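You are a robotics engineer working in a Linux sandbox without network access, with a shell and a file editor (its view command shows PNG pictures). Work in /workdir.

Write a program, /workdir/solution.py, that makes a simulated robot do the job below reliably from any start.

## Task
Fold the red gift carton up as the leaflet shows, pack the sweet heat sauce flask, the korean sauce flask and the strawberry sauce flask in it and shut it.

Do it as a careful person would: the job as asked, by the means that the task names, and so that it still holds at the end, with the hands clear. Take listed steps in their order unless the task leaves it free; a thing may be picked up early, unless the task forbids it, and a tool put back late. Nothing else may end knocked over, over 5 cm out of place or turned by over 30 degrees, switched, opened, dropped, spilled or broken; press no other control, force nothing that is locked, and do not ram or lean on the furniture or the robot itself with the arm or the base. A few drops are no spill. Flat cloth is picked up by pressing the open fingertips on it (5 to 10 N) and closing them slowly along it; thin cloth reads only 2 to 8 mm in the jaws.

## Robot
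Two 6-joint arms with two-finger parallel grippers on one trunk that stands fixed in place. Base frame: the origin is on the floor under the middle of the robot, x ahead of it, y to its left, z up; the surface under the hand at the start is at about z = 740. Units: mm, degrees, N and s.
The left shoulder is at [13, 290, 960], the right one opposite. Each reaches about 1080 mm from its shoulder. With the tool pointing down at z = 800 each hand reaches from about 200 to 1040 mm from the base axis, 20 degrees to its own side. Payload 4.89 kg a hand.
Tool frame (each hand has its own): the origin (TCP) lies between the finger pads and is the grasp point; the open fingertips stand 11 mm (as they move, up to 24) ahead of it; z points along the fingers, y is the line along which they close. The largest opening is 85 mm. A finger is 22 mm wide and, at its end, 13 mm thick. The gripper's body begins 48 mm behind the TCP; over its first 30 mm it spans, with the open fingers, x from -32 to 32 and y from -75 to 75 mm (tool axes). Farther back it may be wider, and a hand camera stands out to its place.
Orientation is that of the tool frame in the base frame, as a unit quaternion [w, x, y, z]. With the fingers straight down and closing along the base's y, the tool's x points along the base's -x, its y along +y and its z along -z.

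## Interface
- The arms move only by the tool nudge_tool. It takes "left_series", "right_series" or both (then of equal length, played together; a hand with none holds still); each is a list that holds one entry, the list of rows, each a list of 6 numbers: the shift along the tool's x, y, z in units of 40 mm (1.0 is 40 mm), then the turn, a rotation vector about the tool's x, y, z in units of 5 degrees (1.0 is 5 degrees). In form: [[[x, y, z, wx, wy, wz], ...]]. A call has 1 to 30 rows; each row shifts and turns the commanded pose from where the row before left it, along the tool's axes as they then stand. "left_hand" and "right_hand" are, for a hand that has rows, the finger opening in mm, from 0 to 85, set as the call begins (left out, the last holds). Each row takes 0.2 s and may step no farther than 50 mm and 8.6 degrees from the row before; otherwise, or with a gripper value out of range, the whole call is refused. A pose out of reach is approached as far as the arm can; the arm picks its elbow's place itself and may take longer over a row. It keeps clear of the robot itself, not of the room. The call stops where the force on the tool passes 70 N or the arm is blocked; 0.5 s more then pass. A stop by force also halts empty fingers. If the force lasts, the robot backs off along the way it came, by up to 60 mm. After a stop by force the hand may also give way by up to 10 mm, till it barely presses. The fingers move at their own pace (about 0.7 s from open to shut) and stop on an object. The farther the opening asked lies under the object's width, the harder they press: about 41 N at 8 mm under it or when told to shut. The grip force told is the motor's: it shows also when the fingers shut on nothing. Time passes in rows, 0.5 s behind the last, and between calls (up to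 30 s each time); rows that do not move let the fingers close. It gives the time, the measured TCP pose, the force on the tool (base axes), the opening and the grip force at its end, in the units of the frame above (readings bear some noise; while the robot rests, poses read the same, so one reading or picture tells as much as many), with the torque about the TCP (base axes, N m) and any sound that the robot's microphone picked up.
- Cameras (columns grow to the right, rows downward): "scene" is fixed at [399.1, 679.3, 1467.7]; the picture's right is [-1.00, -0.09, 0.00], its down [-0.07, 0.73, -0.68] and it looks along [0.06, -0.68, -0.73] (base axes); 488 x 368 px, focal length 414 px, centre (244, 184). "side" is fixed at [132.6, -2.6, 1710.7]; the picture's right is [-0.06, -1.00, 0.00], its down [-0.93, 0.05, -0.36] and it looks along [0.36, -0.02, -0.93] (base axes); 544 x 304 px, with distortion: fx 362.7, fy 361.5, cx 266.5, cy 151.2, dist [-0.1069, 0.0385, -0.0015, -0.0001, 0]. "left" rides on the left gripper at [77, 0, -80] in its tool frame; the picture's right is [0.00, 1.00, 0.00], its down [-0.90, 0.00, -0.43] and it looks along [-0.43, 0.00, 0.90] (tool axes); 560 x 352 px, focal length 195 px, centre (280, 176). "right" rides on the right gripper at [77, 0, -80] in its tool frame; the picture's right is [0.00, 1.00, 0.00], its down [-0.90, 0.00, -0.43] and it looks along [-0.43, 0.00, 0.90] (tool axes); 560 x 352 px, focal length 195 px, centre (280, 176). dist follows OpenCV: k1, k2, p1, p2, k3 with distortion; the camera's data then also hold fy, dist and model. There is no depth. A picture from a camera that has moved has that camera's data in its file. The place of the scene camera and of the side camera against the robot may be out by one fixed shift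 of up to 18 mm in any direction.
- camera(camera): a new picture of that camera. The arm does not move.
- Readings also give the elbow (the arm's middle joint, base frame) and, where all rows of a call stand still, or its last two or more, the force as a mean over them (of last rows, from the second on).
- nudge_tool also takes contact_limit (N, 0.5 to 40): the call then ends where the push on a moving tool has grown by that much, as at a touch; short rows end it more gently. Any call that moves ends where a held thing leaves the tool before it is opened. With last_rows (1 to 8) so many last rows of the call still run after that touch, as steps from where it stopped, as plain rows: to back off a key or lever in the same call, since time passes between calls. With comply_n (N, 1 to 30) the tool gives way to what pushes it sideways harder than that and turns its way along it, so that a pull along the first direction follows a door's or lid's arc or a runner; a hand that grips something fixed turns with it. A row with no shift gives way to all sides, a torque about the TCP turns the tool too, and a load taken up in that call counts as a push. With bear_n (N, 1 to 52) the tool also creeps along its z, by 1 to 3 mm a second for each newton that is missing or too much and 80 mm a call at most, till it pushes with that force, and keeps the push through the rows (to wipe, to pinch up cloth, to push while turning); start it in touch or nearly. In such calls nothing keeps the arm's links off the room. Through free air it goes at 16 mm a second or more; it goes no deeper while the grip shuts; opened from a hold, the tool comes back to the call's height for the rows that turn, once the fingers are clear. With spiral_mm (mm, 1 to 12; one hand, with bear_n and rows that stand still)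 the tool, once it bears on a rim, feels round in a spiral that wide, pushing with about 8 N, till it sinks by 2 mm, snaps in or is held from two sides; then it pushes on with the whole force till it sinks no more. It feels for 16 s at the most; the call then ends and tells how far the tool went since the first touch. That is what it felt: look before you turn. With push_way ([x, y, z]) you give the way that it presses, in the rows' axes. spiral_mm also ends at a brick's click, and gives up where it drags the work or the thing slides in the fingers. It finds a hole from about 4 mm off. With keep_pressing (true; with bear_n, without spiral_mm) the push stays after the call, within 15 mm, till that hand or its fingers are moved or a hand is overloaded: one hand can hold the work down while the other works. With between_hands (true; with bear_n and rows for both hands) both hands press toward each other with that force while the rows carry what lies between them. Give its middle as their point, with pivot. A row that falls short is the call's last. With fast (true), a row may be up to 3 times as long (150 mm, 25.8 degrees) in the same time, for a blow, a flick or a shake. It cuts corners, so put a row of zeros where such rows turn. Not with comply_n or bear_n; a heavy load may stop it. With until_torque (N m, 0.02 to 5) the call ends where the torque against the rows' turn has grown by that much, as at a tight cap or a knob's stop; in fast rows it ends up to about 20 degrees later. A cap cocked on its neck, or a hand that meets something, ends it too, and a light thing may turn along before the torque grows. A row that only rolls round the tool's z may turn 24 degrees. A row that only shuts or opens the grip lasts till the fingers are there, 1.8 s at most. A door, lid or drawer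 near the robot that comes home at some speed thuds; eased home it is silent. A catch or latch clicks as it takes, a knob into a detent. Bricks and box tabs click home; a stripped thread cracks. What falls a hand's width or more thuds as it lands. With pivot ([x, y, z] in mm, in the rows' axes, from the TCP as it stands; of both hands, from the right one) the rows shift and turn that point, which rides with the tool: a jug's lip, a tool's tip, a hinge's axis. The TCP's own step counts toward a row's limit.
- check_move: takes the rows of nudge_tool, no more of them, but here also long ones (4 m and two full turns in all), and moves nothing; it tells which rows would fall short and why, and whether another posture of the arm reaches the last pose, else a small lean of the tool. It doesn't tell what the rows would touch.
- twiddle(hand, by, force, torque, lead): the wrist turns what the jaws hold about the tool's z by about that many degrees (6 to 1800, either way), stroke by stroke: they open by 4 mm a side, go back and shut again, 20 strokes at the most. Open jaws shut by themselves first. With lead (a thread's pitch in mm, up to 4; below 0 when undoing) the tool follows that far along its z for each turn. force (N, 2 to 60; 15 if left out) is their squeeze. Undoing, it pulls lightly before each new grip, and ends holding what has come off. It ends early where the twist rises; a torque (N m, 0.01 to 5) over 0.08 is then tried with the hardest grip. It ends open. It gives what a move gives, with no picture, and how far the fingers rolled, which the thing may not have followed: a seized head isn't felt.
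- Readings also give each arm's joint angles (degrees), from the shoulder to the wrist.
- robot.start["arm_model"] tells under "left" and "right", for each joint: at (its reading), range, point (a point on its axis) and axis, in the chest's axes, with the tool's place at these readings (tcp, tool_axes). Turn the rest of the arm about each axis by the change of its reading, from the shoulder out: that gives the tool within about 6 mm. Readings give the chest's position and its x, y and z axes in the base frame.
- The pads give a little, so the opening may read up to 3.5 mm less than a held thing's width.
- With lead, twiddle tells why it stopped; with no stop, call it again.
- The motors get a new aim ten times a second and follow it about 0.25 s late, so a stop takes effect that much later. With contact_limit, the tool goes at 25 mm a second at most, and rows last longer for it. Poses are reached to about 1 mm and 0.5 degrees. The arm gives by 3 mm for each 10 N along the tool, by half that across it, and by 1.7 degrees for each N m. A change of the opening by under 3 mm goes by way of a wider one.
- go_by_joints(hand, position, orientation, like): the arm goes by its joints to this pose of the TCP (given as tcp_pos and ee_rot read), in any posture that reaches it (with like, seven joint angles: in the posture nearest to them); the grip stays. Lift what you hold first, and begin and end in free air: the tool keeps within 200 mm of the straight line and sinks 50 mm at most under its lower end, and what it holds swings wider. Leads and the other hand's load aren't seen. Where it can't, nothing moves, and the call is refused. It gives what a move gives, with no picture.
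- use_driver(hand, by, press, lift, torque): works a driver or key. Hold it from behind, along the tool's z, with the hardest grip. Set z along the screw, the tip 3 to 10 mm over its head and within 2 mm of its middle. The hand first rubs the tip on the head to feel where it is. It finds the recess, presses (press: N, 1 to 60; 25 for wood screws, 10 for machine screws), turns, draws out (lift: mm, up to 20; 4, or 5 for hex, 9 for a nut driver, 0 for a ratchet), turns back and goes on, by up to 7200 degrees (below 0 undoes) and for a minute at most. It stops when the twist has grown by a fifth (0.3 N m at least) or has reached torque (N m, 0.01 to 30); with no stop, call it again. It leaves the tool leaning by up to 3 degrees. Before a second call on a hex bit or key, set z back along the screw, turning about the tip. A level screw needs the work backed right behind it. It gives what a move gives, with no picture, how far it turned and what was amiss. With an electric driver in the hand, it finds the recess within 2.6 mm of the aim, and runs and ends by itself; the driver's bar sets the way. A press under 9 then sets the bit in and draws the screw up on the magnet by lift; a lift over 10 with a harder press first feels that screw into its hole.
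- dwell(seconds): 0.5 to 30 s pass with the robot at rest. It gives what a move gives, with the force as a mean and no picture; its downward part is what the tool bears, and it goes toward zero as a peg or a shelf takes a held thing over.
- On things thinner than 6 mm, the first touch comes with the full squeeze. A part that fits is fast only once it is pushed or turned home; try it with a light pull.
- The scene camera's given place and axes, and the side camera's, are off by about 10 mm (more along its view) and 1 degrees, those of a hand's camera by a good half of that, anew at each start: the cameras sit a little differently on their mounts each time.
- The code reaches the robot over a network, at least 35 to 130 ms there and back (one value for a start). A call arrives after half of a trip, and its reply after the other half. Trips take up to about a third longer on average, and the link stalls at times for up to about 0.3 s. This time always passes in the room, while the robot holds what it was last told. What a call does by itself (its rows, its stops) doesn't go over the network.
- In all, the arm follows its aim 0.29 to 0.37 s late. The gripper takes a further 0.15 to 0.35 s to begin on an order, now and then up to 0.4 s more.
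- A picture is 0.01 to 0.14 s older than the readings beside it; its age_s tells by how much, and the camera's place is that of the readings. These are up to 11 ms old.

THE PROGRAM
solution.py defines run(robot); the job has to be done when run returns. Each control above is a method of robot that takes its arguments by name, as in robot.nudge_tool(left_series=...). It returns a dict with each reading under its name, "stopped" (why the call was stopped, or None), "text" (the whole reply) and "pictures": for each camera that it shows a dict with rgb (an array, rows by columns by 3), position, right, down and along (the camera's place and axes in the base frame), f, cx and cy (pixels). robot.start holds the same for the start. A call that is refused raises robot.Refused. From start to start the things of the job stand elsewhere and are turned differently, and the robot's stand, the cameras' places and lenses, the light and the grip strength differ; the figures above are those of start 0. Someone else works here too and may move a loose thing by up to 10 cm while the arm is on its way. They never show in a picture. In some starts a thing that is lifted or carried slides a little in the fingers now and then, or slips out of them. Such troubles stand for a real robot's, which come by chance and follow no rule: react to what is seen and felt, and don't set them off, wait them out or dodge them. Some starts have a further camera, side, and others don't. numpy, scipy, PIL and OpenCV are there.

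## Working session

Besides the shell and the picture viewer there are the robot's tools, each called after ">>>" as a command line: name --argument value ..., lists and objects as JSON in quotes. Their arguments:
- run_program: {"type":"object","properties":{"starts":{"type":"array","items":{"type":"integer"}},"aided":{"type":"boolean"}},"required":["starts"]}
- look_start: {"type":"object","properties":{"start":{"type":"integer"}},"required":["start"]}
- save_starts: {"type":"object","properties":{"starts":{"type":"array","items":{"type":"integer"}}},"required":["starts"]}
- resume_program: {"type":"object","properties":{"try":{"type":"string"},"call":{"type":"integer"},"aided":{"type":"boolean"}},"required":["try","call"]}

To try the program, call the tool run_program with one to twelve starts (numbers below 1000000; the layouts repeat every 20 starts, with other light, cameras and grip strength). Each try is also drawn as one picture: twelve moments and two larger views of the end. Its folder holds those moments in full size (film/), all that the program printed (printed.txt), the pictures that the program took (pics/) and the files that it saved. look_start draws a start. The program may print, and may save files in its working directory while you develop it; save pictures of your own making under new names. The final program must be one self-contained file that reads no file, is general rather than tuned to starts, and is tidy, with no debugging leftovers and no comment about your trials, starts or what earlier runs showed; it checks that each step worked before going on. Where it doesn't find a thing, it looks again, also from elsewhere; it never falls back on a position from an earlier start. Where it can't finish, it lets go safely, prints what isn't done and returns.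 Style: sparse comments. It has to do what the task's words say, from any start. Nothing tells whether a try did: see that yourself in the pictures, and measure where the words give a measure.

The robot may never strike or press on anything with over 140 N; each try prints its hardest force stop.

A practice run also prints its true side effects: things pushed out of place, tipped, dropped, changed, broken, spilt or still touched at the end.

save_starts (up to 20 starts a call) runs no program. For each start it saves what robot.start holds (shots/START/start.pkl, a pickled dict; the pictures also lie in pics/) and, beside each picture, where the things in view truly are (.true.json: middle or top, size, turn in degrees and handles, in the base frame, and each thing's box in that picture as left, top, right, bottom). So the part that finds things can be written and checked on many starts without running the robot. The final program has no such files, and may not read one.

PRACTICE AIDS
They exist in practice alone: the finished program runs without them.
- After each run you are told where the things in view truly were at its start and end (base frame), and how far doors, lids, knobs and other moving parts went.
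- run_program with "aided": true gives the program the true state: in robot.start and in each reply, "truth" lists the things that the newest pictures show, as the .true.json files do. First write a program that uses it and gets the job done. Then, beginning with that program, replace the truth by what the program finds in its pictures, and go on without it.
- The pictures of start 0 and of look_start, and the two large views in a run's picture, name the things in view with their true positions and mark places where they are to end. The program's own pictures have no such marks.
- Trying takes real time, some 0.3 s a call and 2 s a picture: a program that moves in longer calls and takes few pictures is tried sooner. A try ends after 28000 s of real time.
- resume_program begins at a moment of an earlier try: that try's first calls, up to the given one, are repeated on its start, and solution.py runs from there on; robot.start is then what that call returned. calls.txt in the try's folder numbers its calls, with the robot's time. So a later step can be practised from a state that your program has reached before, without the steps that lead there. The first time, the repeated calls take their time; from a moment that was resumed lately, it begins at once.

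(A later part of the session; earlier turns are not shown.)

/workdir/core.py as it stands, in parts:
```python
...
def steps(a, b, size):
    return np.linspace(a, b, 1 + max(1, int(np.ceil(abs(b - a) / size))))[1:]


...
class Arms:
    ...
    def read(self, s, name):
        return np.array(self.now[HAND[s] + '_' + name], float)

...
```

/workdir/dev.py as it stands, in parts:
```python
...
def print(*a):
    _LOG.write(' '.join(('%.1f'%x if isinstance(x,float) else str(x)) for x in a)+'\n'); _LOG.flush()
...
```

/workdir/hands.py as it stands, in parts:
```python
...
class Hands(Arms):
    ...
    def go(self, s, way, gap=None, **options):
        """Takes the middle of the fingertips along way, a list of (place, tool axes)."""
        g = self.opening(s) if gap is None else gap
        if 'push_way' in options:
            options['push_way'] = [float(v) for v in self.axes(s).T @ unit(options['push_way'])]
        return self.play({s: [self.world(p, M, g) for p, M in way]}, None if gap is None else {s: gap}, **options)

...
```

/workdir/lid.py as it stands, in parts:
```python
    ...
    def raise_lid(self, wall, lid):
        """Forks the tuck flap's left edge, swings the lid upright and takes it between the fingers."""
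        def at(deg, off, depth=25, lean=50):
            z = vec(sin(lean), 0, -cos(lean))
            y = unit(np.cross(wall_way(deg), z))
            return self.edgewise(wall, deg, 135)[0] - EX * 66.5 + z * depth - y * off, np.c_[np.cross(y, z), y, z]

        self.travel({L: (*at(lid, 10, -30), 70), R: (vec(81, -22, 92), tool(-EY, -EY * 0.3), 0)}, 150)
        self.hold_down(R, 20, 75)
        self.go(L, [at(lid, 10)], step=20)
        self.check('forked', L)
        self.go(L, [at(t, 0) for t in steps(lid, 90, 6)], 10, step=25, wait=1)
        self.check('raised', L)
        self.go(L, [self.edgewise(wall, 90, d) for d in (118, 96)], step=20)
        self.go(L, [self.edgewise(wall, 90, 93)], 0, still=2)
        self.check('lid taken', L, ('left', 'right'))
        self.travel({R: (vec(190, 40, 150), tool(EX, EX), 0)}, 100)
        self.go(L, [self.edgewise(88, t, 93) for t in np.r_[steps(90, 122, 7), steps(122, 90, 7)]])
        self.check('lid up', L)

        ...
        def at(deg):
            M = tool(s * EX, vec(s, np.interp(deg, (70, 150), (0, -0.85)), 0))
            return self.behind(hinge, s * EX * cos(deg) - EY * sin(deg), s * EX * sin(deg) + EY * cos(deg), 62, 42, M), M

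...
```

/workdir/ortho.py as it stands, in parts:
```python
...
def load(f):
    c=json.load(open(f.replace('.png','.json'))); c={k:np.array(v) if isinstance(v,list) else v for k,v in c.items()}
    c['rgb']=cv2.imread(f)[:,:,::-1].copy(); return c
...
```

>>> run_program --starts '[21,27,38,20]' --aided true

```text
start 21: the program ran to its end; ended at 199 s after 147 calls; force stops 1, the hardest at 70 N; side effects: gift box left side is still touched; picture: runs/044_start21/film.png
truly, at the start (base frame, mm): red gift carton middle [325.0, 329.0, 741.0], turned -74.0 degrees; sweet heat sauce flask middle [464.0, -120.0, 752.0], turned 74.0 degrees; red gift carton inside top [328.0, 330.0, 743.0], turned -74.0 degrees; korean sauce flask middle [387.0, -93.0, 752.0], turned 67.0 degrees; strawberry sauce flask middle [309.0, -66.0, 752.0], turned 73.0 degrees; red gift carton tuck flap middle [569.0, 398.0, 741.0], turned to -0.0 degrees (shut 90.0, open 0.0); red gift carton left lid wing middle [463.0, 470.0, 741.0], turned to 0.0 degrees (shut 90.0, open 0.0); gift carton leaflet middle [717.0, -50.0, 873.0], turned -93.0 degrees; red gift carton lid middle [490.0, 376.0, 741.0], turned to -0.0 degrees (shut 90.0, open 0.0); red gift carton left back ear middle [379.0, 451.0, 741.0], turned to 0.0 degrees (shut 90.0, open 0.0); red gift carton back wall middle [408.0, 353.0, 741.0], turned to -0.0 degrees (shut 90.0, open 0.0); red gift carton right lid wing middle [516.0, 281.0, 741.0], turned to 0.0 degrees (shut 90.0, open 0.0); green napkin middle [714.0, 691.0, 755.0]; cream flask tray middle [386.0, -95.0, 747.0], turned 71.0 degrees; red gift carton right back ear middle [435.0, 253.0, 741.0], turned to 0.0 degrees (shut 90.0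, open 0.0); red gift carton left outer wall middle [292.0, 444.0, 741.0], turned to 0.0 degrees (shut 90.0, open 0.0)
truly, at the end (base frame, mm): red gift carton middle [533.0, 259.0, 742.0], turned -82.0 degrees; sweet heat sauce flask middle [464.0, -120.0, 752.0], turned 74.0 degrees; red gift carton inside top [537.0, 260.0, 743.0], turned -82.0 degrees; korean sauce flask middle [387.0, -93.0, 752.0], turned 67.0 degrees; strawberry sauce flask middle [309.0, -66.0, 752.0], turned 73.0 degrees; red gift carton left wall top middle [510.0, 416.0, 741.0], turned to 2.3 degrees (shut 90.0, open 0.0); red gift carton left outer wall middle [516.0, 377.0, 741.0], turned to -0.2 degrees (shut 90.0, open 0.0); red gift carton left inner wall middle [505.0, 453.0, 743.0], turned to -0.0 degrees (shut 90.0, open 0.0); red gift carton front wall middle [450.0, 247.0, 755.0], turned to 22.4 degrees (shut 90.0, open 0.0); red gift carton left front ear middle [436.0, 349.0, 755.0], turned to 0.4 degrees (shut 90.0, open 0.0); red gift carton left back ear middle [589.0, 367.0, 773.0], turned to -35.6 degrees (shut 90.0, open 0.0); red gift carton right front ear middle [466.0, 146.0, 755.0], turned to 0.5 degrees (shut 90.0, open 0.0); red gift carton left lid wing middle [621.0, 371.0, 842.0], turned to 0.3 degrees (shut 90.0, open 0.0); red gift carton back wall middle [591.0, 268.0, 777.0], turned to 79.2 degrees (shut 90.0, open 0.0); red gift carton right outer wall middle [550.0, 142.0, 742.0], turned to 0.0 degrees (shut 90.0, open 0.0); red gift carton lid middle [636.0, 274.0, 843.0], turned to -40.5 degrees (shut 90.0, open 0.0)
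truly, parts that move: red gift carton tuck flap turns from 90 (shut) to 0 (open) degrees: -0 at the start, -16.6 to 67.7 on the way, 2.3 at the end; red gift carton left lid wing turns from 90 (shut) to 0 (open) degrees: 0 at the start, 0 to 0.4 on the way, 0.3 at the end; red gift carton lid turns from 90 (shut) to 0 (open) degrees: -0 at the start, -86.1 to 5.8 on the way, -40.5 at the end; red gift carton left back ear turns from 90 (shut) to 0 (open) degrees: 0 at the start, -78.8 to 0.2 on the way, -35.6 at the end; red gift carton back wall turns from 90 (shut) to 0 (open) degrees: -0 at the start, -0.1 to 166.3 on the way, 79.2 at the end; red gift carton right lid wing turns from 90 (shut) to 0 (open) degrees: 0 at the start, 0 to 0.2 on the way, 0.2 at the end; red gift carton right back ear turns from 90 (shut) to 0 (open) degrees: 0 at the start, -78.8 to 0.1 on the way, -32.4 at the end; red gift carton left outer wall turns from 90 (shut) to 0 (open) degrees: 0 at the start, -0.2 to 0.3 on the way, -0.2 at the end

start 27: the program ran to its end; ended at 701 s after 518 calls; force stops 0; side effects: none; picture: runs/044_start27/film.png
truly, at the start (base frame, mm): red gift carton middle [403.0, 247.0, 741.0], turned -81.0 degrees; sweet heat sauce flask middle [509.0, -207.0, 752.0], turned 54.0 degrees; red gift carton inside top [407.0, 248.0, 743.0], turned -81.0 degrees; korean sauce flask middle [445.0, -155.0, 752.0], turned 47.0 degrees; strawberry sauce flask middle [381.0, -103.0, 752.0], turned 53.0 degrees; gift carton leaflet middle [716.0, -97.0, 873.0], turned -89.0 degrees; red gift carton back wall middle [489.0, 260.0, 741.0], turned to -0.0 degrees (shut 90.0, open 0.0); cream flask tray middle [443.0, -157.0, 747.0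], turned 51.0 degrees; red gift carton lid middle [573.0, 274.0, 741.0], turned to -0.0 degrees (shut 90.0, open 0.0); red gift carton right back ear middle [503.0, 159.0, 741.0], turned to 0.0 degrees (shut 90.0, open 0.0); red gift carton left back ear middle [471.0, 362.0, 741.0], turned to 0.0 degrees (shut 90.0, open 0.0); red gift carton right lid wing middle [587.0, 176.0, 741.0], turned to 0.0 degrees (shut 90.0, open 0.0); red gift carton left lid wing middle [557.0, 370.0, 741.0], turned to 0.0 degrees (shut 90.0, open 0.0); red gift carton right outer wall middle [421.0, 129.0, 741.0], turned to 0.0 degrees (shut 90.0, open 0.0); red gift carton tuck flap middle [654.0, 286.0, 741.0], turned to -0.0 degrees (shut 90.0, open 0.0); red gift carton left outer wall middle [384.0, 365.0, 741.0], turned to 0.0 degrees (shut 90.0, open 0.0)
truly, at the end (base frame, mm): korean sauce flask middle [466.0, -168.0, 752.0], turned 45.0 degrees; red gift carton left wall top middle [523.0, 318.0, 812.0], turned to 91.7 degrees (shut 90.0, open 0.0); red gift carton right wall top middle [533.0, 158.0, 812.0], turned to 92.9 degrees (shut 90.0, open 0.0); red gift carton left outer wall middle [523.0, 322.0, 777.0], turned to 89.6 degrees (shut 90.0, open 0.0); red gift carton right outer wall middle [533.0, 155.0, 777.0], turned to 89.6 degrees (shut 90.0, open 0.0); red gift carton left front ear middle [492.0, 316.0, 777.0], turned to 89.4 degrees (shut 90.0, open 0.0); red gift carton left lid wing middle [526.0, 311.0, 784.0], turned to 89.2 degrees (shut 90.0, open 0.0); red gift carton right front ear middle [502.0, 156.0, 777.0], turned to 89.4 degrees (shut 90.0, open 0.0); red gift carton left inner wall middle [523.0, 315.0, 778.0], turned to 87.7 degrees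 (shut 90.0, open 0.0); red gift carton right lid wing middle [535.0, 166.0, 784.0], turned to 89.2 degrees (shut 90.0, open 0.0); red gift carton right inner wall middle [533.0, 162.0, 778.0], turned to 86.5 degrees (shut 90.0, open 0.0); gift carton leaflet middle [732.0, -94.0, 873.0], turned -93.0 degrees; cream flask tray middle [443.0, -157.0, 747.0], turned 51.0 degrees; red gift carton lid middle [528.0, 238.0, 810.0], turned to 91.5 degrees (shut 90.0, open 0.0); red gift carton tuck flap middle [479.0, 235.0, 776.0], turned to 88.0 degrees (shut 90.0, open 0.0); red gift carton front wall middle [475.0, 235.0, 777.0], turned to 86.6 degrees (shut 90.0, open 0.0)
truly, parts that move: red gift carton back wall turns from 90 (shut) to 0 (open) degrees: -0 at the start, -0.1 to 166.3 on the way, 91.1 at the end; red gift carton lid turns from 90 (shut) to 0 (open) degrees: -0 at the start, -85.7 to 91.6 on the way, 91.5 at the end; red gift carton right back ear turns from 90 (shut) to 0 (open) degrees: 0 at the start, -78.8 to 145.2 on the way, 90 at the end; red gift carton left back ear turns from 90 (shut) to 0 (open) degrees: 0 at the start, -78.8 to 147.8 on the way, 89.4 at the end; red gift carton right lid wing turns from 90 (shut) to 0 (open) degrees: 0 at the start, 0 to 166.9 on the way, 89.2 at the end; red gift carton left lid wing turns from 90 (shut) to 0 (open) degrees: 0 at the start, 0 to 167 on the way, 89.2 at the end; red gift carton right outer wall turns from 90 (shut) to 0 (open) degrees: 0 at the start, -0.7 to 93.3 on the way, 89.6 at the end; red gift carton tuck flap turns from 90 (shut) to 0 (open) degrees: -0 at the start, -17.1 to 114.4 on the way, 88 at the end

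start 38: the program ran to its end; ended at 192 s after 146 calls; force stops 1, the hardest at 70 N; side effects: gift box left side is still touched; picture: runs/044_start38/film.png
truly, at the start (base frame, mm): red gift carton middle [575.0, 229.0, 741.0], turned -63.0 degrees; sweet heat sauce flask middle [484.0, -228.0, 752.0], turned -56.0 degrees; red gift carton inside top [579.0, 231.0, 743.0], turned -63.0 degrees; korean sauce flask middle [554.0, -185.0, 752.0], turned -63.0 degrees; strawberry sauce flask middle [624.0, -142.0, 752.0], turned -57.0 degrees; cream flask tray middle [552.0, -183.0, 747.0], turned -59.0 degrees; red gift carton left outer wall middle [521.0, 335.0, 741.0], turned to 0.0 degrees (shut 90.0, open 0.0); red gift carton front wall middle [498.0, 190.0, 741.0], turned to -0.0 degrees (shut 90.0, open 0.0); red gift carton left front ear middle [452.0, 282.0, 741.0], turned to -0.0 degrees (shut 90.0, open 0.0); red gift carton back wall middle [653.0, 269.0, 741.0], turned to -0.0 degrees (shut 90.0, open 0.0); red gift carton left back ear middle [605.0, 359.0, 741.0], turned to 0.0 degrees (shut 90.0, open 0.0); red gift carton left wall top middle [503.0, 370.0, 741.0], turned to -0.0 degrees (shut 90.0, open 0.0); red gift carton left inner wall middle [486.0, 403.0, 741.0], turned to -0.0 degrees (shut 90.0, open 0.0); red gift carton right outer wall middle [629.0, 123.0, 741.0], turned to 0.0 degrees (shut 90.0, open 0.0); red gift carton right front ear middle [545.0, 99.0, 741.0], turned to -0.0 degrees (shut 90.0, open 0.0); red gift carton right back ear middle [698.0, 176.0, 741.0], turned to 0.0 degrees (shut 90.0, open 0.0)
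truly, at the end (base frame, mm): red gift carton middle [552.0, 249.0, 742.0], turned -81.0 degrees; sweet heat sauce flask middle [484.0, -228.0, 752.0], turned -56.0 degrees; red gift carton inside top [556.0, 250.0, 743.0], turned -81.0 degrees; korean sauce flask middle [554.0, -185.0, 752.0], turned -63.0 degrees; strawberry sauce flask middle [624.0, -142.0, 752.0], turned -57.0 degrees; red gift carton left wall top middle [529.0, 405.0, 741.0], turned to 2.2 degrees (shut 90.0, open 0.0); red gift carton left outer wall middle [534.0, 367.0, 741.0], turned to -0.2 degrees (shut 90.0, open 0.0); red gift carton left inner wall middle [523.0, 443.0, 743.0], turned to -0.0 degrees (shut 90.0, open 0.0); red gift carton front wall middle [469.0, 237.0, 754.0], turned to 20.8 degrees (shut 90.0, open 0.0); red gift carton left front ear middle [454.0, 339.0, 754.0], turned to 0.1 degrees (shut 90.0, open 0.0); red gift carton left back ear middle [608.0, 357.0, 773.0], turned to -36.3 degrees (shut 90.0, open 0.0); red gift carton left lid wing middle [639.0, 362.0, 842.0], turned to 0.0 degrees (shut 90.0, open 0.0); red gift carton right front ear middle [485.0, 135.0, 754.0], turned to 0.4 degrees (shut 90.0, open 0.0); red gift carton back wall middle [610.0, 258.0, 777.0], turned to 79.4 degrees (shut 90.0, open 0.0); red gift carton right outer wall middle [570.0, 132.0, 742.0], turned to 0.0 degrees (shut 90.0, open 0.0); red gift carton lid middle [654.0, 265.0, 843.0], turned to -40.1 degrees (shut 90.0, open 0.0)
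truly, parts that move: red gift carton left outer wall turns from 90 (shut) to 0 (open) degrees: 0 at the start, -0.2 to 0.2 on the way, -0.2 at the end; red gift carton front wall turns from 90 (shut) to 0 (open) degrees: -0 at the start, -0 to 53.8 on the way, 20.8 at the end; red gift carton left front ear turns from 90 (shut) to 0 (open) degrees: -0 at the start, -0 to 0.1 on the way, 0.1 at the end; red gift carton back wall turns from 90 (shut) to 0 (open) degrees: -0 at the start, -0 to 166.3 on the way, 79.4 at the end; red gift carton left back ear turns from 90 (shut) to 0 (open) degrees: 0 at the start, -78.8 to 0 on the way, -36.3 at the end; red gift carton left wall top turns from 90 (shut) to 0 (open) degrees: -0 at the start, -0 to 2.2 on the way, 2.2 at the end; red gift carton left inner wall turns from 90 (shut) to 0 (open) degrees: -0 at the start, -0 to -0 on the way, -0 at the end; red gift carton right outer wall turns from 90 (shut) to 0 (open) degrees: 0 at the start, -3.6 to 0.2 on the way, 0 at the end

start 20: the program crashed; ended at 0 s after 2 calls; force stops 0; side effects: none; picture: runs/044_start20/film.png
truly, at the start (base frame, mm): red gift carton middle [472.0, 133.0, 741.0], turned -77.0 degrees; sweet heat sauce flask middle [569.0, -274.0, 752.0], turned 79.0 degrees; red gift carton inside top [475.0, 133.0, 743.0], turned -77.0 degrees; korean sauce flask middle [490.0, -254.0, 752.0], turned 72.0 degrees; strawberry sauce flask middle [410.0, -233.0, 752.0], turned 78.0 degrees; gift carton leaflet middle [803.0, -158.0, 873.0], turned -85.0 degrees; red gift carton lid middle [640.0, 172.0, 741.0], turned to -0.0 degrees (shut 90.0, open 0.0); red gift carton right lid wing middle [661.0, 76.0, 741.0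], turned to 0.0 degrees (shut 90.0, open 0.0); red gift carton back wall middle [556.0, 152.0, 741.0], turned to -0.0 degrees (shut 90.0, open 0.0); red gift carton tuck flap middle [719.0, 190.0, 741.0], turned to -0.0 degrees (shut 90.0, open 0.0); red gift carton right back ear middle [578.0, 52.0, 741.0], turned to 0.0 degrees (shut 90.0, open 0.0); red gift carton left lid wing middle [617.0, 267.0, 741.0], turned to 0.0 degrees (shut 90.0, open 0.0); red gift carton left back ear middle [532.0, 252.0, 741.0], turned to 0.0 degrees (shut 90.0, open 0.0); cream flask tray middle [489.0, -256.0, 747.0], turned 76.0 degrees; red gift carton right outer wall middle [499.0, 17.0, 741.0], turned to 0.0 degrees (shut 90.0, open 0.0); red gift carton right wall top middle [507.0, -21.0, 741.0], turned to -0.0 degrees (shut 90.0, open 0.0)
truly, at the end (base frame, mm): red gift carton middle [472.0, 133.0, 741.0], turned -77.0 degrees; sweet heat sauce flask middle [569.0, -274.0, 752.0], turned 79.0 degrees; red gift carton inside top [475.0, 133.0, 743.0], turned -77.0 degrees; korean sauce flask middle [490.0, -254.0, 752.0], turned 72.0 degrees; strawberry sauce flask middle [410.0, -233.0, 752.0], turned 78.0 degrees; gift carton leaflet middle [803.0, -158.0, 873.0], turned -85.0 degrees; red gift carton lid middle [640.0, 172.0, 741.0], turned to -0.0 degrees (shut 90.0, open 0.0); red gift carton right lid wing middle [661.0, 76.0, 741.0], turned to 0.0 degrees (shut 90.0, open 0.0); red gift carton back wall middle [556.0, 152.0, 741.0], turned to -0.0 degrees (shut 90.0, open 0.0); red gift carton tuck flap middle [719.0, 190.0, 741.0], turned to -0.0 degrees (shut 90.0, open 0.0); red gift carton right back ear middle [578.0, 52.0, 741.0], turned to 0.0 degrees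 (shut 90.0, open 0.0); red gift carton left lid wing middle [617.0, 267.0, 741.0], turned to 0.0 degrees (shut 90.0, open 0.0); red gift carton left back ear middle [532.0, 252.0, 741.0], turned to 0.0 degrees (shut 90.0, open 0.0); cream flask tray middle [489.0, -256.0, 747.0], turned 76.0 degrees; red gift carton right outer wall middle [499.0, 17.0, 741.0], turned to 0.0 degrees (shut 90.0, open 0.0); red gift carton right wall top middle [507.0, -21.0, 741.0], turned to -0.0 degrees (shut 90.0, open 0.0)
truly, parts that move: red gift carton lid turns from 90 (shut) to 0 (open) degrees: -0 at the start, -0 to -0 on the way, -0 at the end; red gift carton right lid wing turns from 90 (shut) to 0 (open) degrees: 0 at the start, 0 to 0 on the way, 0 at the end; red gift carton back wall turns from 90 (shut) to 0 (open) degrees: -0 at the start, -0 to -0 on the way, -0 at the end; red gift carton tuck flap turns from 90 (shut) to 0 (open) degrees: -0 at the start, -0 to -0 on the way, -0 at the end; red gift carton right back ear turns from 90 (shut) to 0 (open) degrees: 0 at the start, 0 to 0 on the way, 0 at the end; red gift carton left lid wing turns from 90 (shut) to 0 (open) degrees: 0 at the start, 0 to 0 on the way, 0 at the end; red gift carton left back ear turns from 90 (shut) to 0 (open) degrees: 0 at the start, 0 to 0 on the way, 0 at the end; red gift carton right outer wall turns from 90 (shut) to 0 (open) degrees: 0 at the start, 0 to 0 on the way, 0 at the end
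Traceback (most recent call last):
  File "solution.py", line 786, in run
    for f in (first,sides,pack,lid,shut)[FROM*b.resumed:]: f()
                                                           ~^^
  File "solution.py", line 753, in first
    A,B=PLAN[tuple(int(v) for v in b.T['red gift carton']['centre'][:2])]
        ~~~~^^^^^^^^^^^^^^^^^^^^^^^^^^^^^^^^^^^^^^^^^^^^^^^^^^^^^^^^^^^^^
KeyError: (472, 133)
```

```bash
cd /workdir; for s in 21 27 38 20; do echo == $s; grep "hold lost\|limit at" runs/044_start$s/log.txt | cut -c1-120; grep -A200 "ANG right outer" runs/044_start$s/log.txt | grep -v "^\[\|left the tool\|^gripped\|^carried\|^down \|^packed\|^ear \|^left l\|^narrow\|^gap 16\|^open\|^clear\|^let go\|^wing free" | cut -c1-150 ; done
```

```text
== 21
   STOP stopped in row 5 (left hand): the force on the tool passed its limit at 70 N (the readings are from after the st
hold lost l [-41.   -0.8   9.7] F [-1.8  0.6  4.3] g 44.5 152.2
== 27
ANG right outer #257 366.9 [529.0, 258.0, 741.0] -85.0 0 bw=71 fw=76 lbe=78 lfe=80 low=35 rbe=77 rfe=76 riw=27 row=35
seated l [-81.   12.8  38.9] F [-0.4  0.4  1.2] g 3.0 | 0 -1 -84  
eased l [-81.2  18.7  44.1] F [-1.1 -0.2 -0.1] g 3.0 | 0 0 -84  
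seated l [-80.6 -18.7  42.5] F [-0.5  0.8  0.7] g 2.7 | 0 -1 -85 t1 fw=92
eased l [-80.1 -22.6  45.3] F [ 0.2  0.2 -1.3] g 2.7 | 0 -1 -84 t1 fw=87
held l [-29.5  -0.4   2.4] F [-0.  -8.  34.6] g 0.0 | -1 0 -84  low=33
lean r [79.2 21.5 26.1] F [-4.9 -2.2  2.7] g 16.9 | 0 0 -85  riw=125 rwt=50
pressed 17 20 r [79.  22.4 14. ] F [-0.8 -2.3 19.9] g 16.2 | 0 0 -85  riw=106 rwt=70
pressed 10 46 r [78.5 22.7 13.6] F [ 1.5 -4.9 45.1] g 11.6 | 0 0 -85  riw=108
pressed 4 20 r [79.6 22.6 13.6] F [-1.3 -2.3 20.3] g 9.8 | 0 0 -85  
   TXT heard: click
pressed 13 48 r [77.8 22.3 11.1] F [ 0.2 -3.7 37.6] g 13.7 | 0 0 -84  rbe=91 riw=87 rwt=92
pressed 0 35 r [79.6 22.4 11. ] F [ 1.8 -3.5 35.2] g 9.9 | 0 0 -84  rbe=89
lean l [-78.5  20.3  24.8] F [ 3.3 -1.6  2. ] g 16.9 | -1 1 -85  lbe=90 liw=126 lwt=45
pressed 17 20 l [-78.7  20.3  13.3] F [ 4.7 -0.7 19.9] g 17.3 | -1 1 -85  liw=101 rwt=94
pressed 10 46 l [-79.9  20.6  13.3] F [ 2.7 -3.7 45.1] g 14.3 | -1 1 -85  liw=105
pressed 4 20 l [-81.8  21.5  13.4] F [-3.7 -2.  20.3] g 9.6 | -1 2 -85  
   TXT heard: click
pressed 13 48 l [-80.   20.8  10.6] F [-0.7 -0.5 38.6] g 13.0 | -1 2 -85  liw=86
ANG slid #368 494.1 [525.0, 237.0, 741.0] -88.0 0 lfe=89 liw=86 low=90 lwt=93 rbe=89 rfe=89 riw=86 row=90 rwt=94
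   sweet heat sauce flask [ 0.  1. 11.] 93.0 0
   korean sauce flask [402.7 -73.1  12. ] 45.0 0
   strawberry sauce flask [ 1. -1. 28.] 90.0 0
ANG packed #403 553.4 [528.0, 236.0, 741.0] -87.0 0 bw=84 fw=87 lfe=89 liw=86 low=90 lwt=93 l=-44 rfe=89 riw=86 row=90 rwt=93
forked l [-41.8 154.2 149.2] F [-1.   0.5  0.7] g 70.0 | 0 0 -87  
raised l [-46.6  58.3 192.3] F [-0.2  1.2  0.6] g 10.0 | -11 -8 -80 t5 l=-3 tf=6
lid taken l [  0.5  59.2 169. ] F [-1.   1.2 11.6] g 3.6 | -8 -2 -85 t3 l=3 tf=1
lid up l [ -1.2  52.  167.1] F [-2.1  0.8  4.4] g 3.1 | -6 0 -87 t1 bw=86 l=6 tf=-3
wing flat r [ 23.5  32.4 128. ] F [ 0.8 -0.2  0. ] g 0.0 | -4 0 -87 t1 rlw=167
lid taken r [  0.3  53.9 167.1] F [-1.6  0.4  3.1] g 2.9 | -3 0 -87  l=4 tf=-1
wing flat l [-24.   32.1 127.8] F [-1.  -1.2  0.4] g 0.1 | -1 -1 -87  llw=167
ANG wings #451 625.7 [526.0, 237.0, 741.0] -87.0 0 bw=87 liw=86 llw=86 low=90 lwt=93 l=4 rbe=89 riw=86 rlw=86 rwt=93
holding l [-88.8 -13.   70.2] F [ 1.  -4.5 24. ] g 0.1 | 0 0 -87  
flap r [  0.5  77.2 163.6] F [3.6 1.1 5.1] g 2.9 | 0 1 -87  bw=84 l=-19 tf=113
flap free r [ -0.9 -47.7 204.3] F [ 0.2 -0.3 -1.1] g 30.0 | 0 1 -87  l=6 tf=58
ANG flap #467 645.8 [527.0, 238.0, 741.0] -87.0 0 bw=84 fw=87 lbe=89 lfe=89 liw=86 llw=86 low=90 lwt=93 l=6 rlw=86 tf=58
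   anchor 1.8 [-0.2  0.3 -0.1]
astride l [ -9.3  35.6 172.4] F [-0.3  0.   0.6] g 56.4 | 0 0 -87  l=8 tf=70
at 97 76 l [-10.3  18.6 169.7] F [ 0.6 -0.2  0.6] g 56.4 | 0 0 -87  l=17 tf=68
at 110 100 l [-10.    4.2 139.5] F [ 0.6 -0.1  2.4] g 56.4 | 0 0 -87  l=29 tf=91
at 122 122 l [-10.1   7.7 114.1] F [0.6 0.6 6.4] g 55.9 | 0 0 -87  l=38 rlw=89 tf=114
at 140 121 l [-10.1  -4.1  97.2] F [1.  0.3 4.6] g 55.9 | 0 0 -87  bw=86 llw=88 l=55
at 152 118 l [-9.8 -9.4 86.9] F [-0.1 -1.3  0.2] g 57.6 | 0 0 -87  l=63 tf=113
lid 164 l [ -8.7 -27.4  93.4] F [0.6 1.3 1.3] g 56.5 | 0 0 -86  bw=91 l=72 tf=102
lid 175 l [ -9.8 -28.7  83.7] F [ 0.4 -0.6  3.8] g 56.5 | 0 0 -86  l=84 tf=95
shut l [-10.  -24.8  74.4] F [1.7 1.5 8. ] g 57.9 | 0 0 -86  l=92 tf=88
lifted l [-11.  -27.4  99.1] F [-0.1  0.4 -1. ] g 56.4 | 0 0 -86  
ANG shut #518 696.8 [528.0, 238.0, 741.0] -86.0 0 lfe=89 liw=88 llw=89 low=90 lwt=92 l=92 rfe=89 riw=86 rlw=89 row=90 rwt=93
   sweet heat sauce flask [-0.1 -2.  11. ] 93.0 0
   korean sauce flask [400.7 -90.2  12. ] 45.0 0
   strawberry sauce flask [-0.3 -4.  28. ] 90.0 0
== 38
   STOP stopped in row 5 (left hand): the force on the tool passed its limit at 70 N (the readings are from after the st
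hold lost l [-41.6  -1.7  10. ] F [-1.4  1.7  5. ] g 44.2 147.0
== 20
```

```bash
cd /workdir && grep "^gripped\|^carried\|^down r\|^packed" runs/044_start27/log.txt | cut -c1-130; cat > sn.py <<'E'
import pickle,cv2,numpy as np
def snaps(run):
    f=open(f'/workdir/runs/{run}/snaps.pkl','rb'); o=[]
    while True:
        try: o.append(pickle.load(f))
        except EOFError: return o
def pic(s):
    p=dict(s['pic']); p['rgb']=cv2.imdecode(p['rgb'],1); return p
E
python3 - <<'E'
from sn import *
for run in ('044_start27','043_start27','042_start27'):
    last={}
    for s in snaps(run):
        for t in s['truth'] or []:
            if 'carton leaf' in t['name'] or 'korean' in t['name']:
                k=(tuple(t['centre']),t['yaw'])
                if last.get(t['name'],(0,))[0]!=k: print(run,t['name'],k,s['tag'],s['n'],s['now']['time'],'prev seen',last.get(t['name'],(0,0))[1])
                last[t['name']]=(k,(s['tag'],s['n']))
E
grep -A8 "ANG drag #" runs/044_start38/log.txt | tail -3 | cut -c1-100;  grep -A16 "ANG back" runs/044_start38/log.txt | cut -c1-150
```

```text
down r [61.9  0.4 36.1] F [-0.  -0.1  1. ] g 48.4 | -1 0 -84  riw=125
gripped r [443.3 -31.7  11.9] F [ 0.1 -0.   0. ] g 50.0 502.1
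carried r [ -0.6  -3.6 100.4] F [-0.1  0.1 -0.8] g 50.0 509.3
down r [-0.3 -2.4 32.9] F [ 0.5 -0.1 -0.1] g 50.0 512.4
packed r [  1.1  -2.7 110.4] F [ 0.7 -0.   0.9] g 57.2 | 1 2 -87  l=-44
gripped r [389.  -89.5  20.3] F [ 2.2  1.4 25.3] g 0.0 522.9
carried r [-1.5 -5.4 96.2] F [-0.3 -0.2 -0.1] g 0.0 528.0
down r [ 1.7 -2.  33. ] F [0.5 0.4 0.2] g 0.0 531.2
packed r [ -0.2  -2.2 108.7] F [ 0.7 -0.9 -0.3] g 56.9 | 1 2 -87  
gripped r [ 334.2 -156.1   11.9] F [-0.1  0.2  0. ] g 49.8 541.7
carried r [ -0.4  -3.5 100.7] F [-0.4  0.1 -0.9] g 49.8 548.2
down r [-0.3 -2.  43.3] F [-1.3 -0.3 -1. ] g 49.8 550.8
packed r [  0.1  -2.7 110.5] F [ 0.2 -1.2  0.2] g 57.0 | 1 2 -87  
044_start27 korean sauce flask ((445.0, -155.0, 752.0), 47.0) start 1 0.0 prev seen 0
044_start27 gift carton leaflet ((716.0, -97.0, 873.0), -89.0) start 1 0.0 prev seen 0
044_start27 gift carton leaflet ((732.0, -94.0, 873.0), -93.0) travel pack 371 498.5 prev seen ('start', 2)
044_start27 korean sauce flask ((487.0, -187.0, 752.0), 45.0) travel pack 382 519.1 prev seen ('packed', 379)
044_start27 korean sauce flask ((466.0, -168.0, 752.0), 45.0) packed 390 534.2 prev seen ('travel pack', 382)
043_start27 korean sauce flask ((445.0, -155.0, 752.0), 47.0) start 1 0.0 prev seen 0
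043_start27 gift carton leaflet ((716.0, -97.0, 873.0), -89.0) start 1 0.0 prev seen 0
042_start27 korean sauce flask ((445.0, -155.0, 752.0), 47.0) start 1 0.0 prev seen 0
042_start27 gift carton leaflet ((716.0, -97.0, 873.0), -89.0) start 1 0.0 prev seen 0
pinch l [  1.3 230.2  33.3] F [ 1.1 -4.5  0.1] g 3.1 | 0 1 -85  bw=2 l=4 tf=62
up l [ -0.2 -67.9 153.9] F [ 0.3  4.1 -3. ] g 2.7 | 0 1 -85  bw=128 row=-4 rwt=5 tf=-16
down l [ -0.3 129.7 179.5] F [ 1.  -1.3 -3. ] g 2.7 | 0 1 -85  bw=62 l=3 tf=17
ANG back #98 116.7 [533.0, 245.0, 742.0] -85.0 0 bw=85 l=-40 rbe=-39 rwt=3 tf=2
   STOP stopped in row 3 (right hand): the held thing left the tool; the commanded pose is now the measured one
   STOP stopped in row 5 (left hand): the force on the tool passed its limit at 70 N (the readings are from after the stop); the commanded pose is now
edge r [ -30.9 -122.9   -0. ] F [ 0.8 -4.2  1.3] g 0.0 141.7
rise 20 r [-30.  -89.6  19.4] F [ 0.5 -0.9  0.1] g 0.0 | 0 23 -85  bw=79 lbe=-36
hold lost l [-41.6  -1.7  10. ] F [-1.4  1.7  5. ] g 44.2 147.0
edge r [ -30.3 -108.9    0.1] F [ 0.9 -7.7  1.3] g 0.0 156.0
rise 20 r [ -30.3 -104.6   22.8] F [  0.6 -12.4  -1.2] g 0.0 | 0 25 -84  fw=19
rise 44 r [-30.7 -89.1  49.1] F [  0.3 -11.7   2.6] g 0.0 | 0 25 -84  fw=44
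rise 59 r [-29.9 -78.8  57. ] F [  2.1 -21.8  -0.4] g 0.0 | 0 27 -83  fw=54
126 r [-27.6 -31.8  47.8] F [-0.1  0.7  0.7] g 0.0 | -2 19 -81  fw=21 lwt=2
pressed r [-33.8  12.    2.2] F [ 5.1 -6.  25.1] g 0.0 | -2 19 -81  rbe=-36
free r [-28.4 -93.1  54.3] F [-0.2 -0.3  0.6] g 0.0 | -2 19 -81  
ANG front #146 191.7 [552.0, 249.0, 742.0] -81.0 0 bw=79 fw=21 lbe=-36 lwt=2 l=-40
FAILED front wall at 20
```

View /workdir/runs/044_start27/film.png

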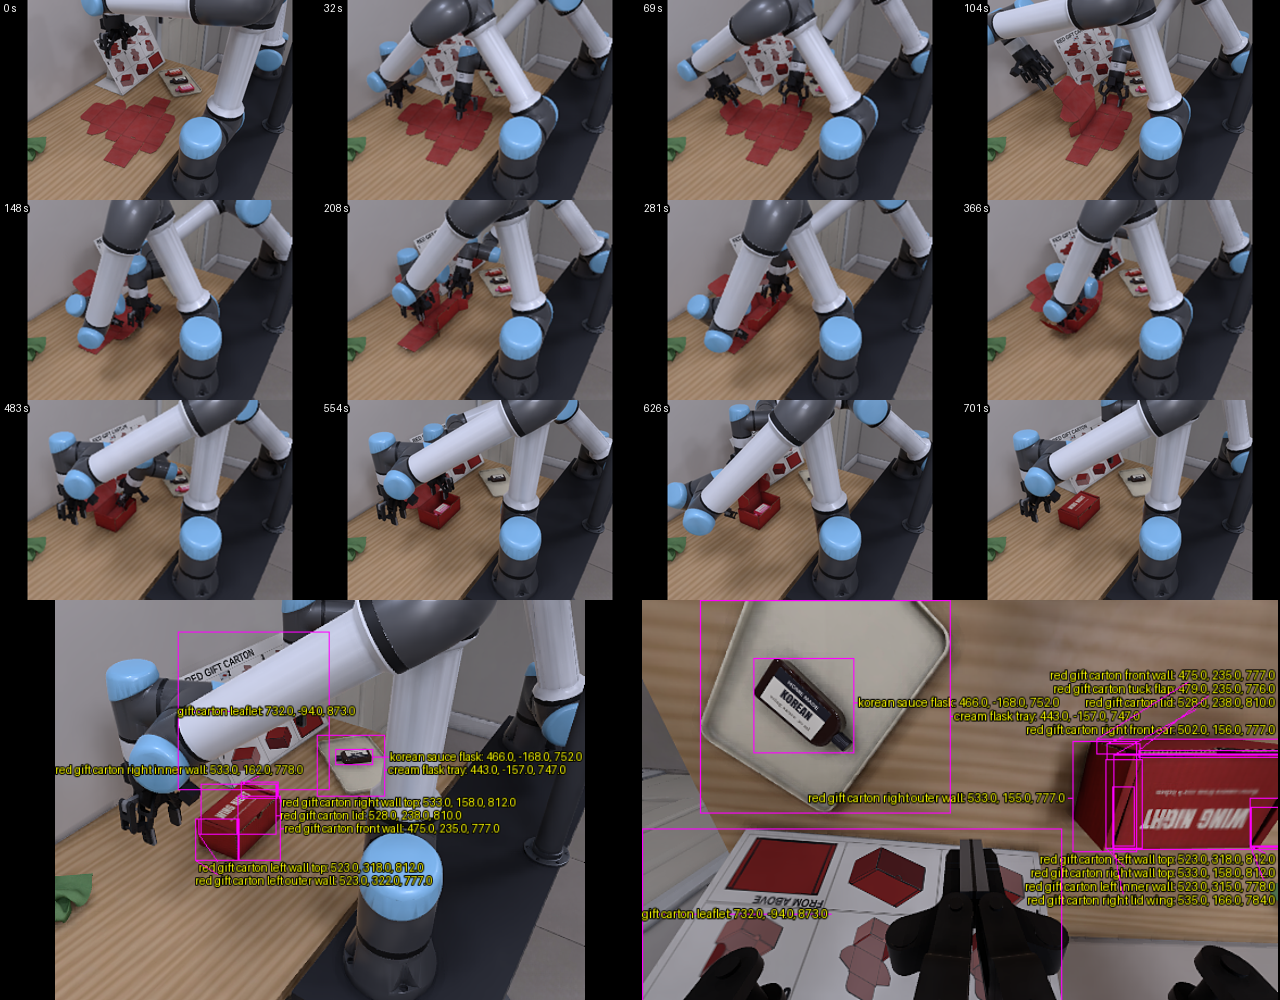

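```bash
cd /workdir
python3 - <<'E'
def sub(f,a,b):
    s=open(f).read(); assert s.count(a)==1,(f,a,s.count(a)); open(f,'w').write(s.replace(a,b))
sub('lid.py',"""        self.go(L, [at(t, 0) for t in steps(lid, 90, 6)], 10, step=25, wait=1)
""","""        self.go(L, [at(t, 33) for t in steps(lid, 86, 7)], step=25)
        self.go(L, [at(90, 0)], 10, step=11, still=1)
""")
from sn import *
S=snaps('044_start27')
T=[s for s in S if s['tag'].startswith('travel') or s['tag']=='survey']
print(len(S),len(T)); print([(i,s['tag'][7:],s['cam'][0]) for i,s in enumerate(T)])
def mont(L,name,cols=4,sc=0.7):
    ims=[]
    for i,s in L:
        im=cv2.resize(pic(s)['rgb'][...,::-1],None,fx=sc,fy=sc,interpolation=cv2.INTER_AREA); cv2.putText(im,'%d %s %s'%(i,s['tag'][7:],s['cam'][0]),(3,14),0,0.5,(0,255,255),1); ims.append(im)
    while len(ims)%cols: ims.append(ims[0]*0)
    cv2.imwrite(name,np.vstack([np.hstack(ims[i:i+cols]) for i in range(0,len(ims),cols)]))
E=list(enumerate(T))
mont(E[:24],'v/a.png'); mont(E[24:52],'v/b.png')
E
```

```text
198 54
[(0, '', 'l'), (1, '', 'r'), (2, 'drag', 'l'), (3, 'drag', 'r'), (4, 'first', 'l'), (5, 'first', 'r'), (6, 'first', 'l'), (7, 'first', 'r'), (8, 'first', 'l'), (9, 'first', 'r'), (10, 'back_wall', 'r'), (11, 'back_wall', 'l'), (12, 'back_wall', 'l'), (13, 'back_wall', 'r'), (14, 'hold_side', 'r'), (15, 'drag', 'l'), (16, 'drag', 'r'), (17, 'front_wall', 'l'), (18, 'front_wall', 'r'), (19, 'hold_side', 'l'), (20, 'first', 'r'), (21, 'hold_side', 'r'), (22, 'ears', 'l'), (23, 'ears', 'l'), (24, 'hold_side', 'l'), (25, 'ears', 'r'), (26, 'ears', 'r'), (27, 'outer_wall', 'r'), (28, 'outer_wall', 'l'), (29, 'outer_wall', 'l'), (30, 'outer_wall', 'l'), (31, 'outer_wall', 'r'), (32, 'outer_wall', 'r'), (33, 'roll', 'r'), (34, 'seat', 'l'), (35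, 'seat', 'l'), (36, 'sides', 'l'), (37, 'roll', 'l'), (38, 'sides', 'l'), (39, 'sides', 'r'), (40, 'pack', 'r'), (41, 'pack', 'r'), (42, 'pack', 'r'), (43, 'raise_lid', 'l'), (44, 'raise_lid', 'r'), (45, 'raise_lid', 'r'), (46, 'wing', 'r'), (47, 'take_lid', 'r'), (48, 'wing', 'l'), (49, 'flap', 'l'), (50, 'shut', 'r'), (51, 'shut', 'l'), (52, 'shut', 'l'), (53, 'shut', 'r')]
```

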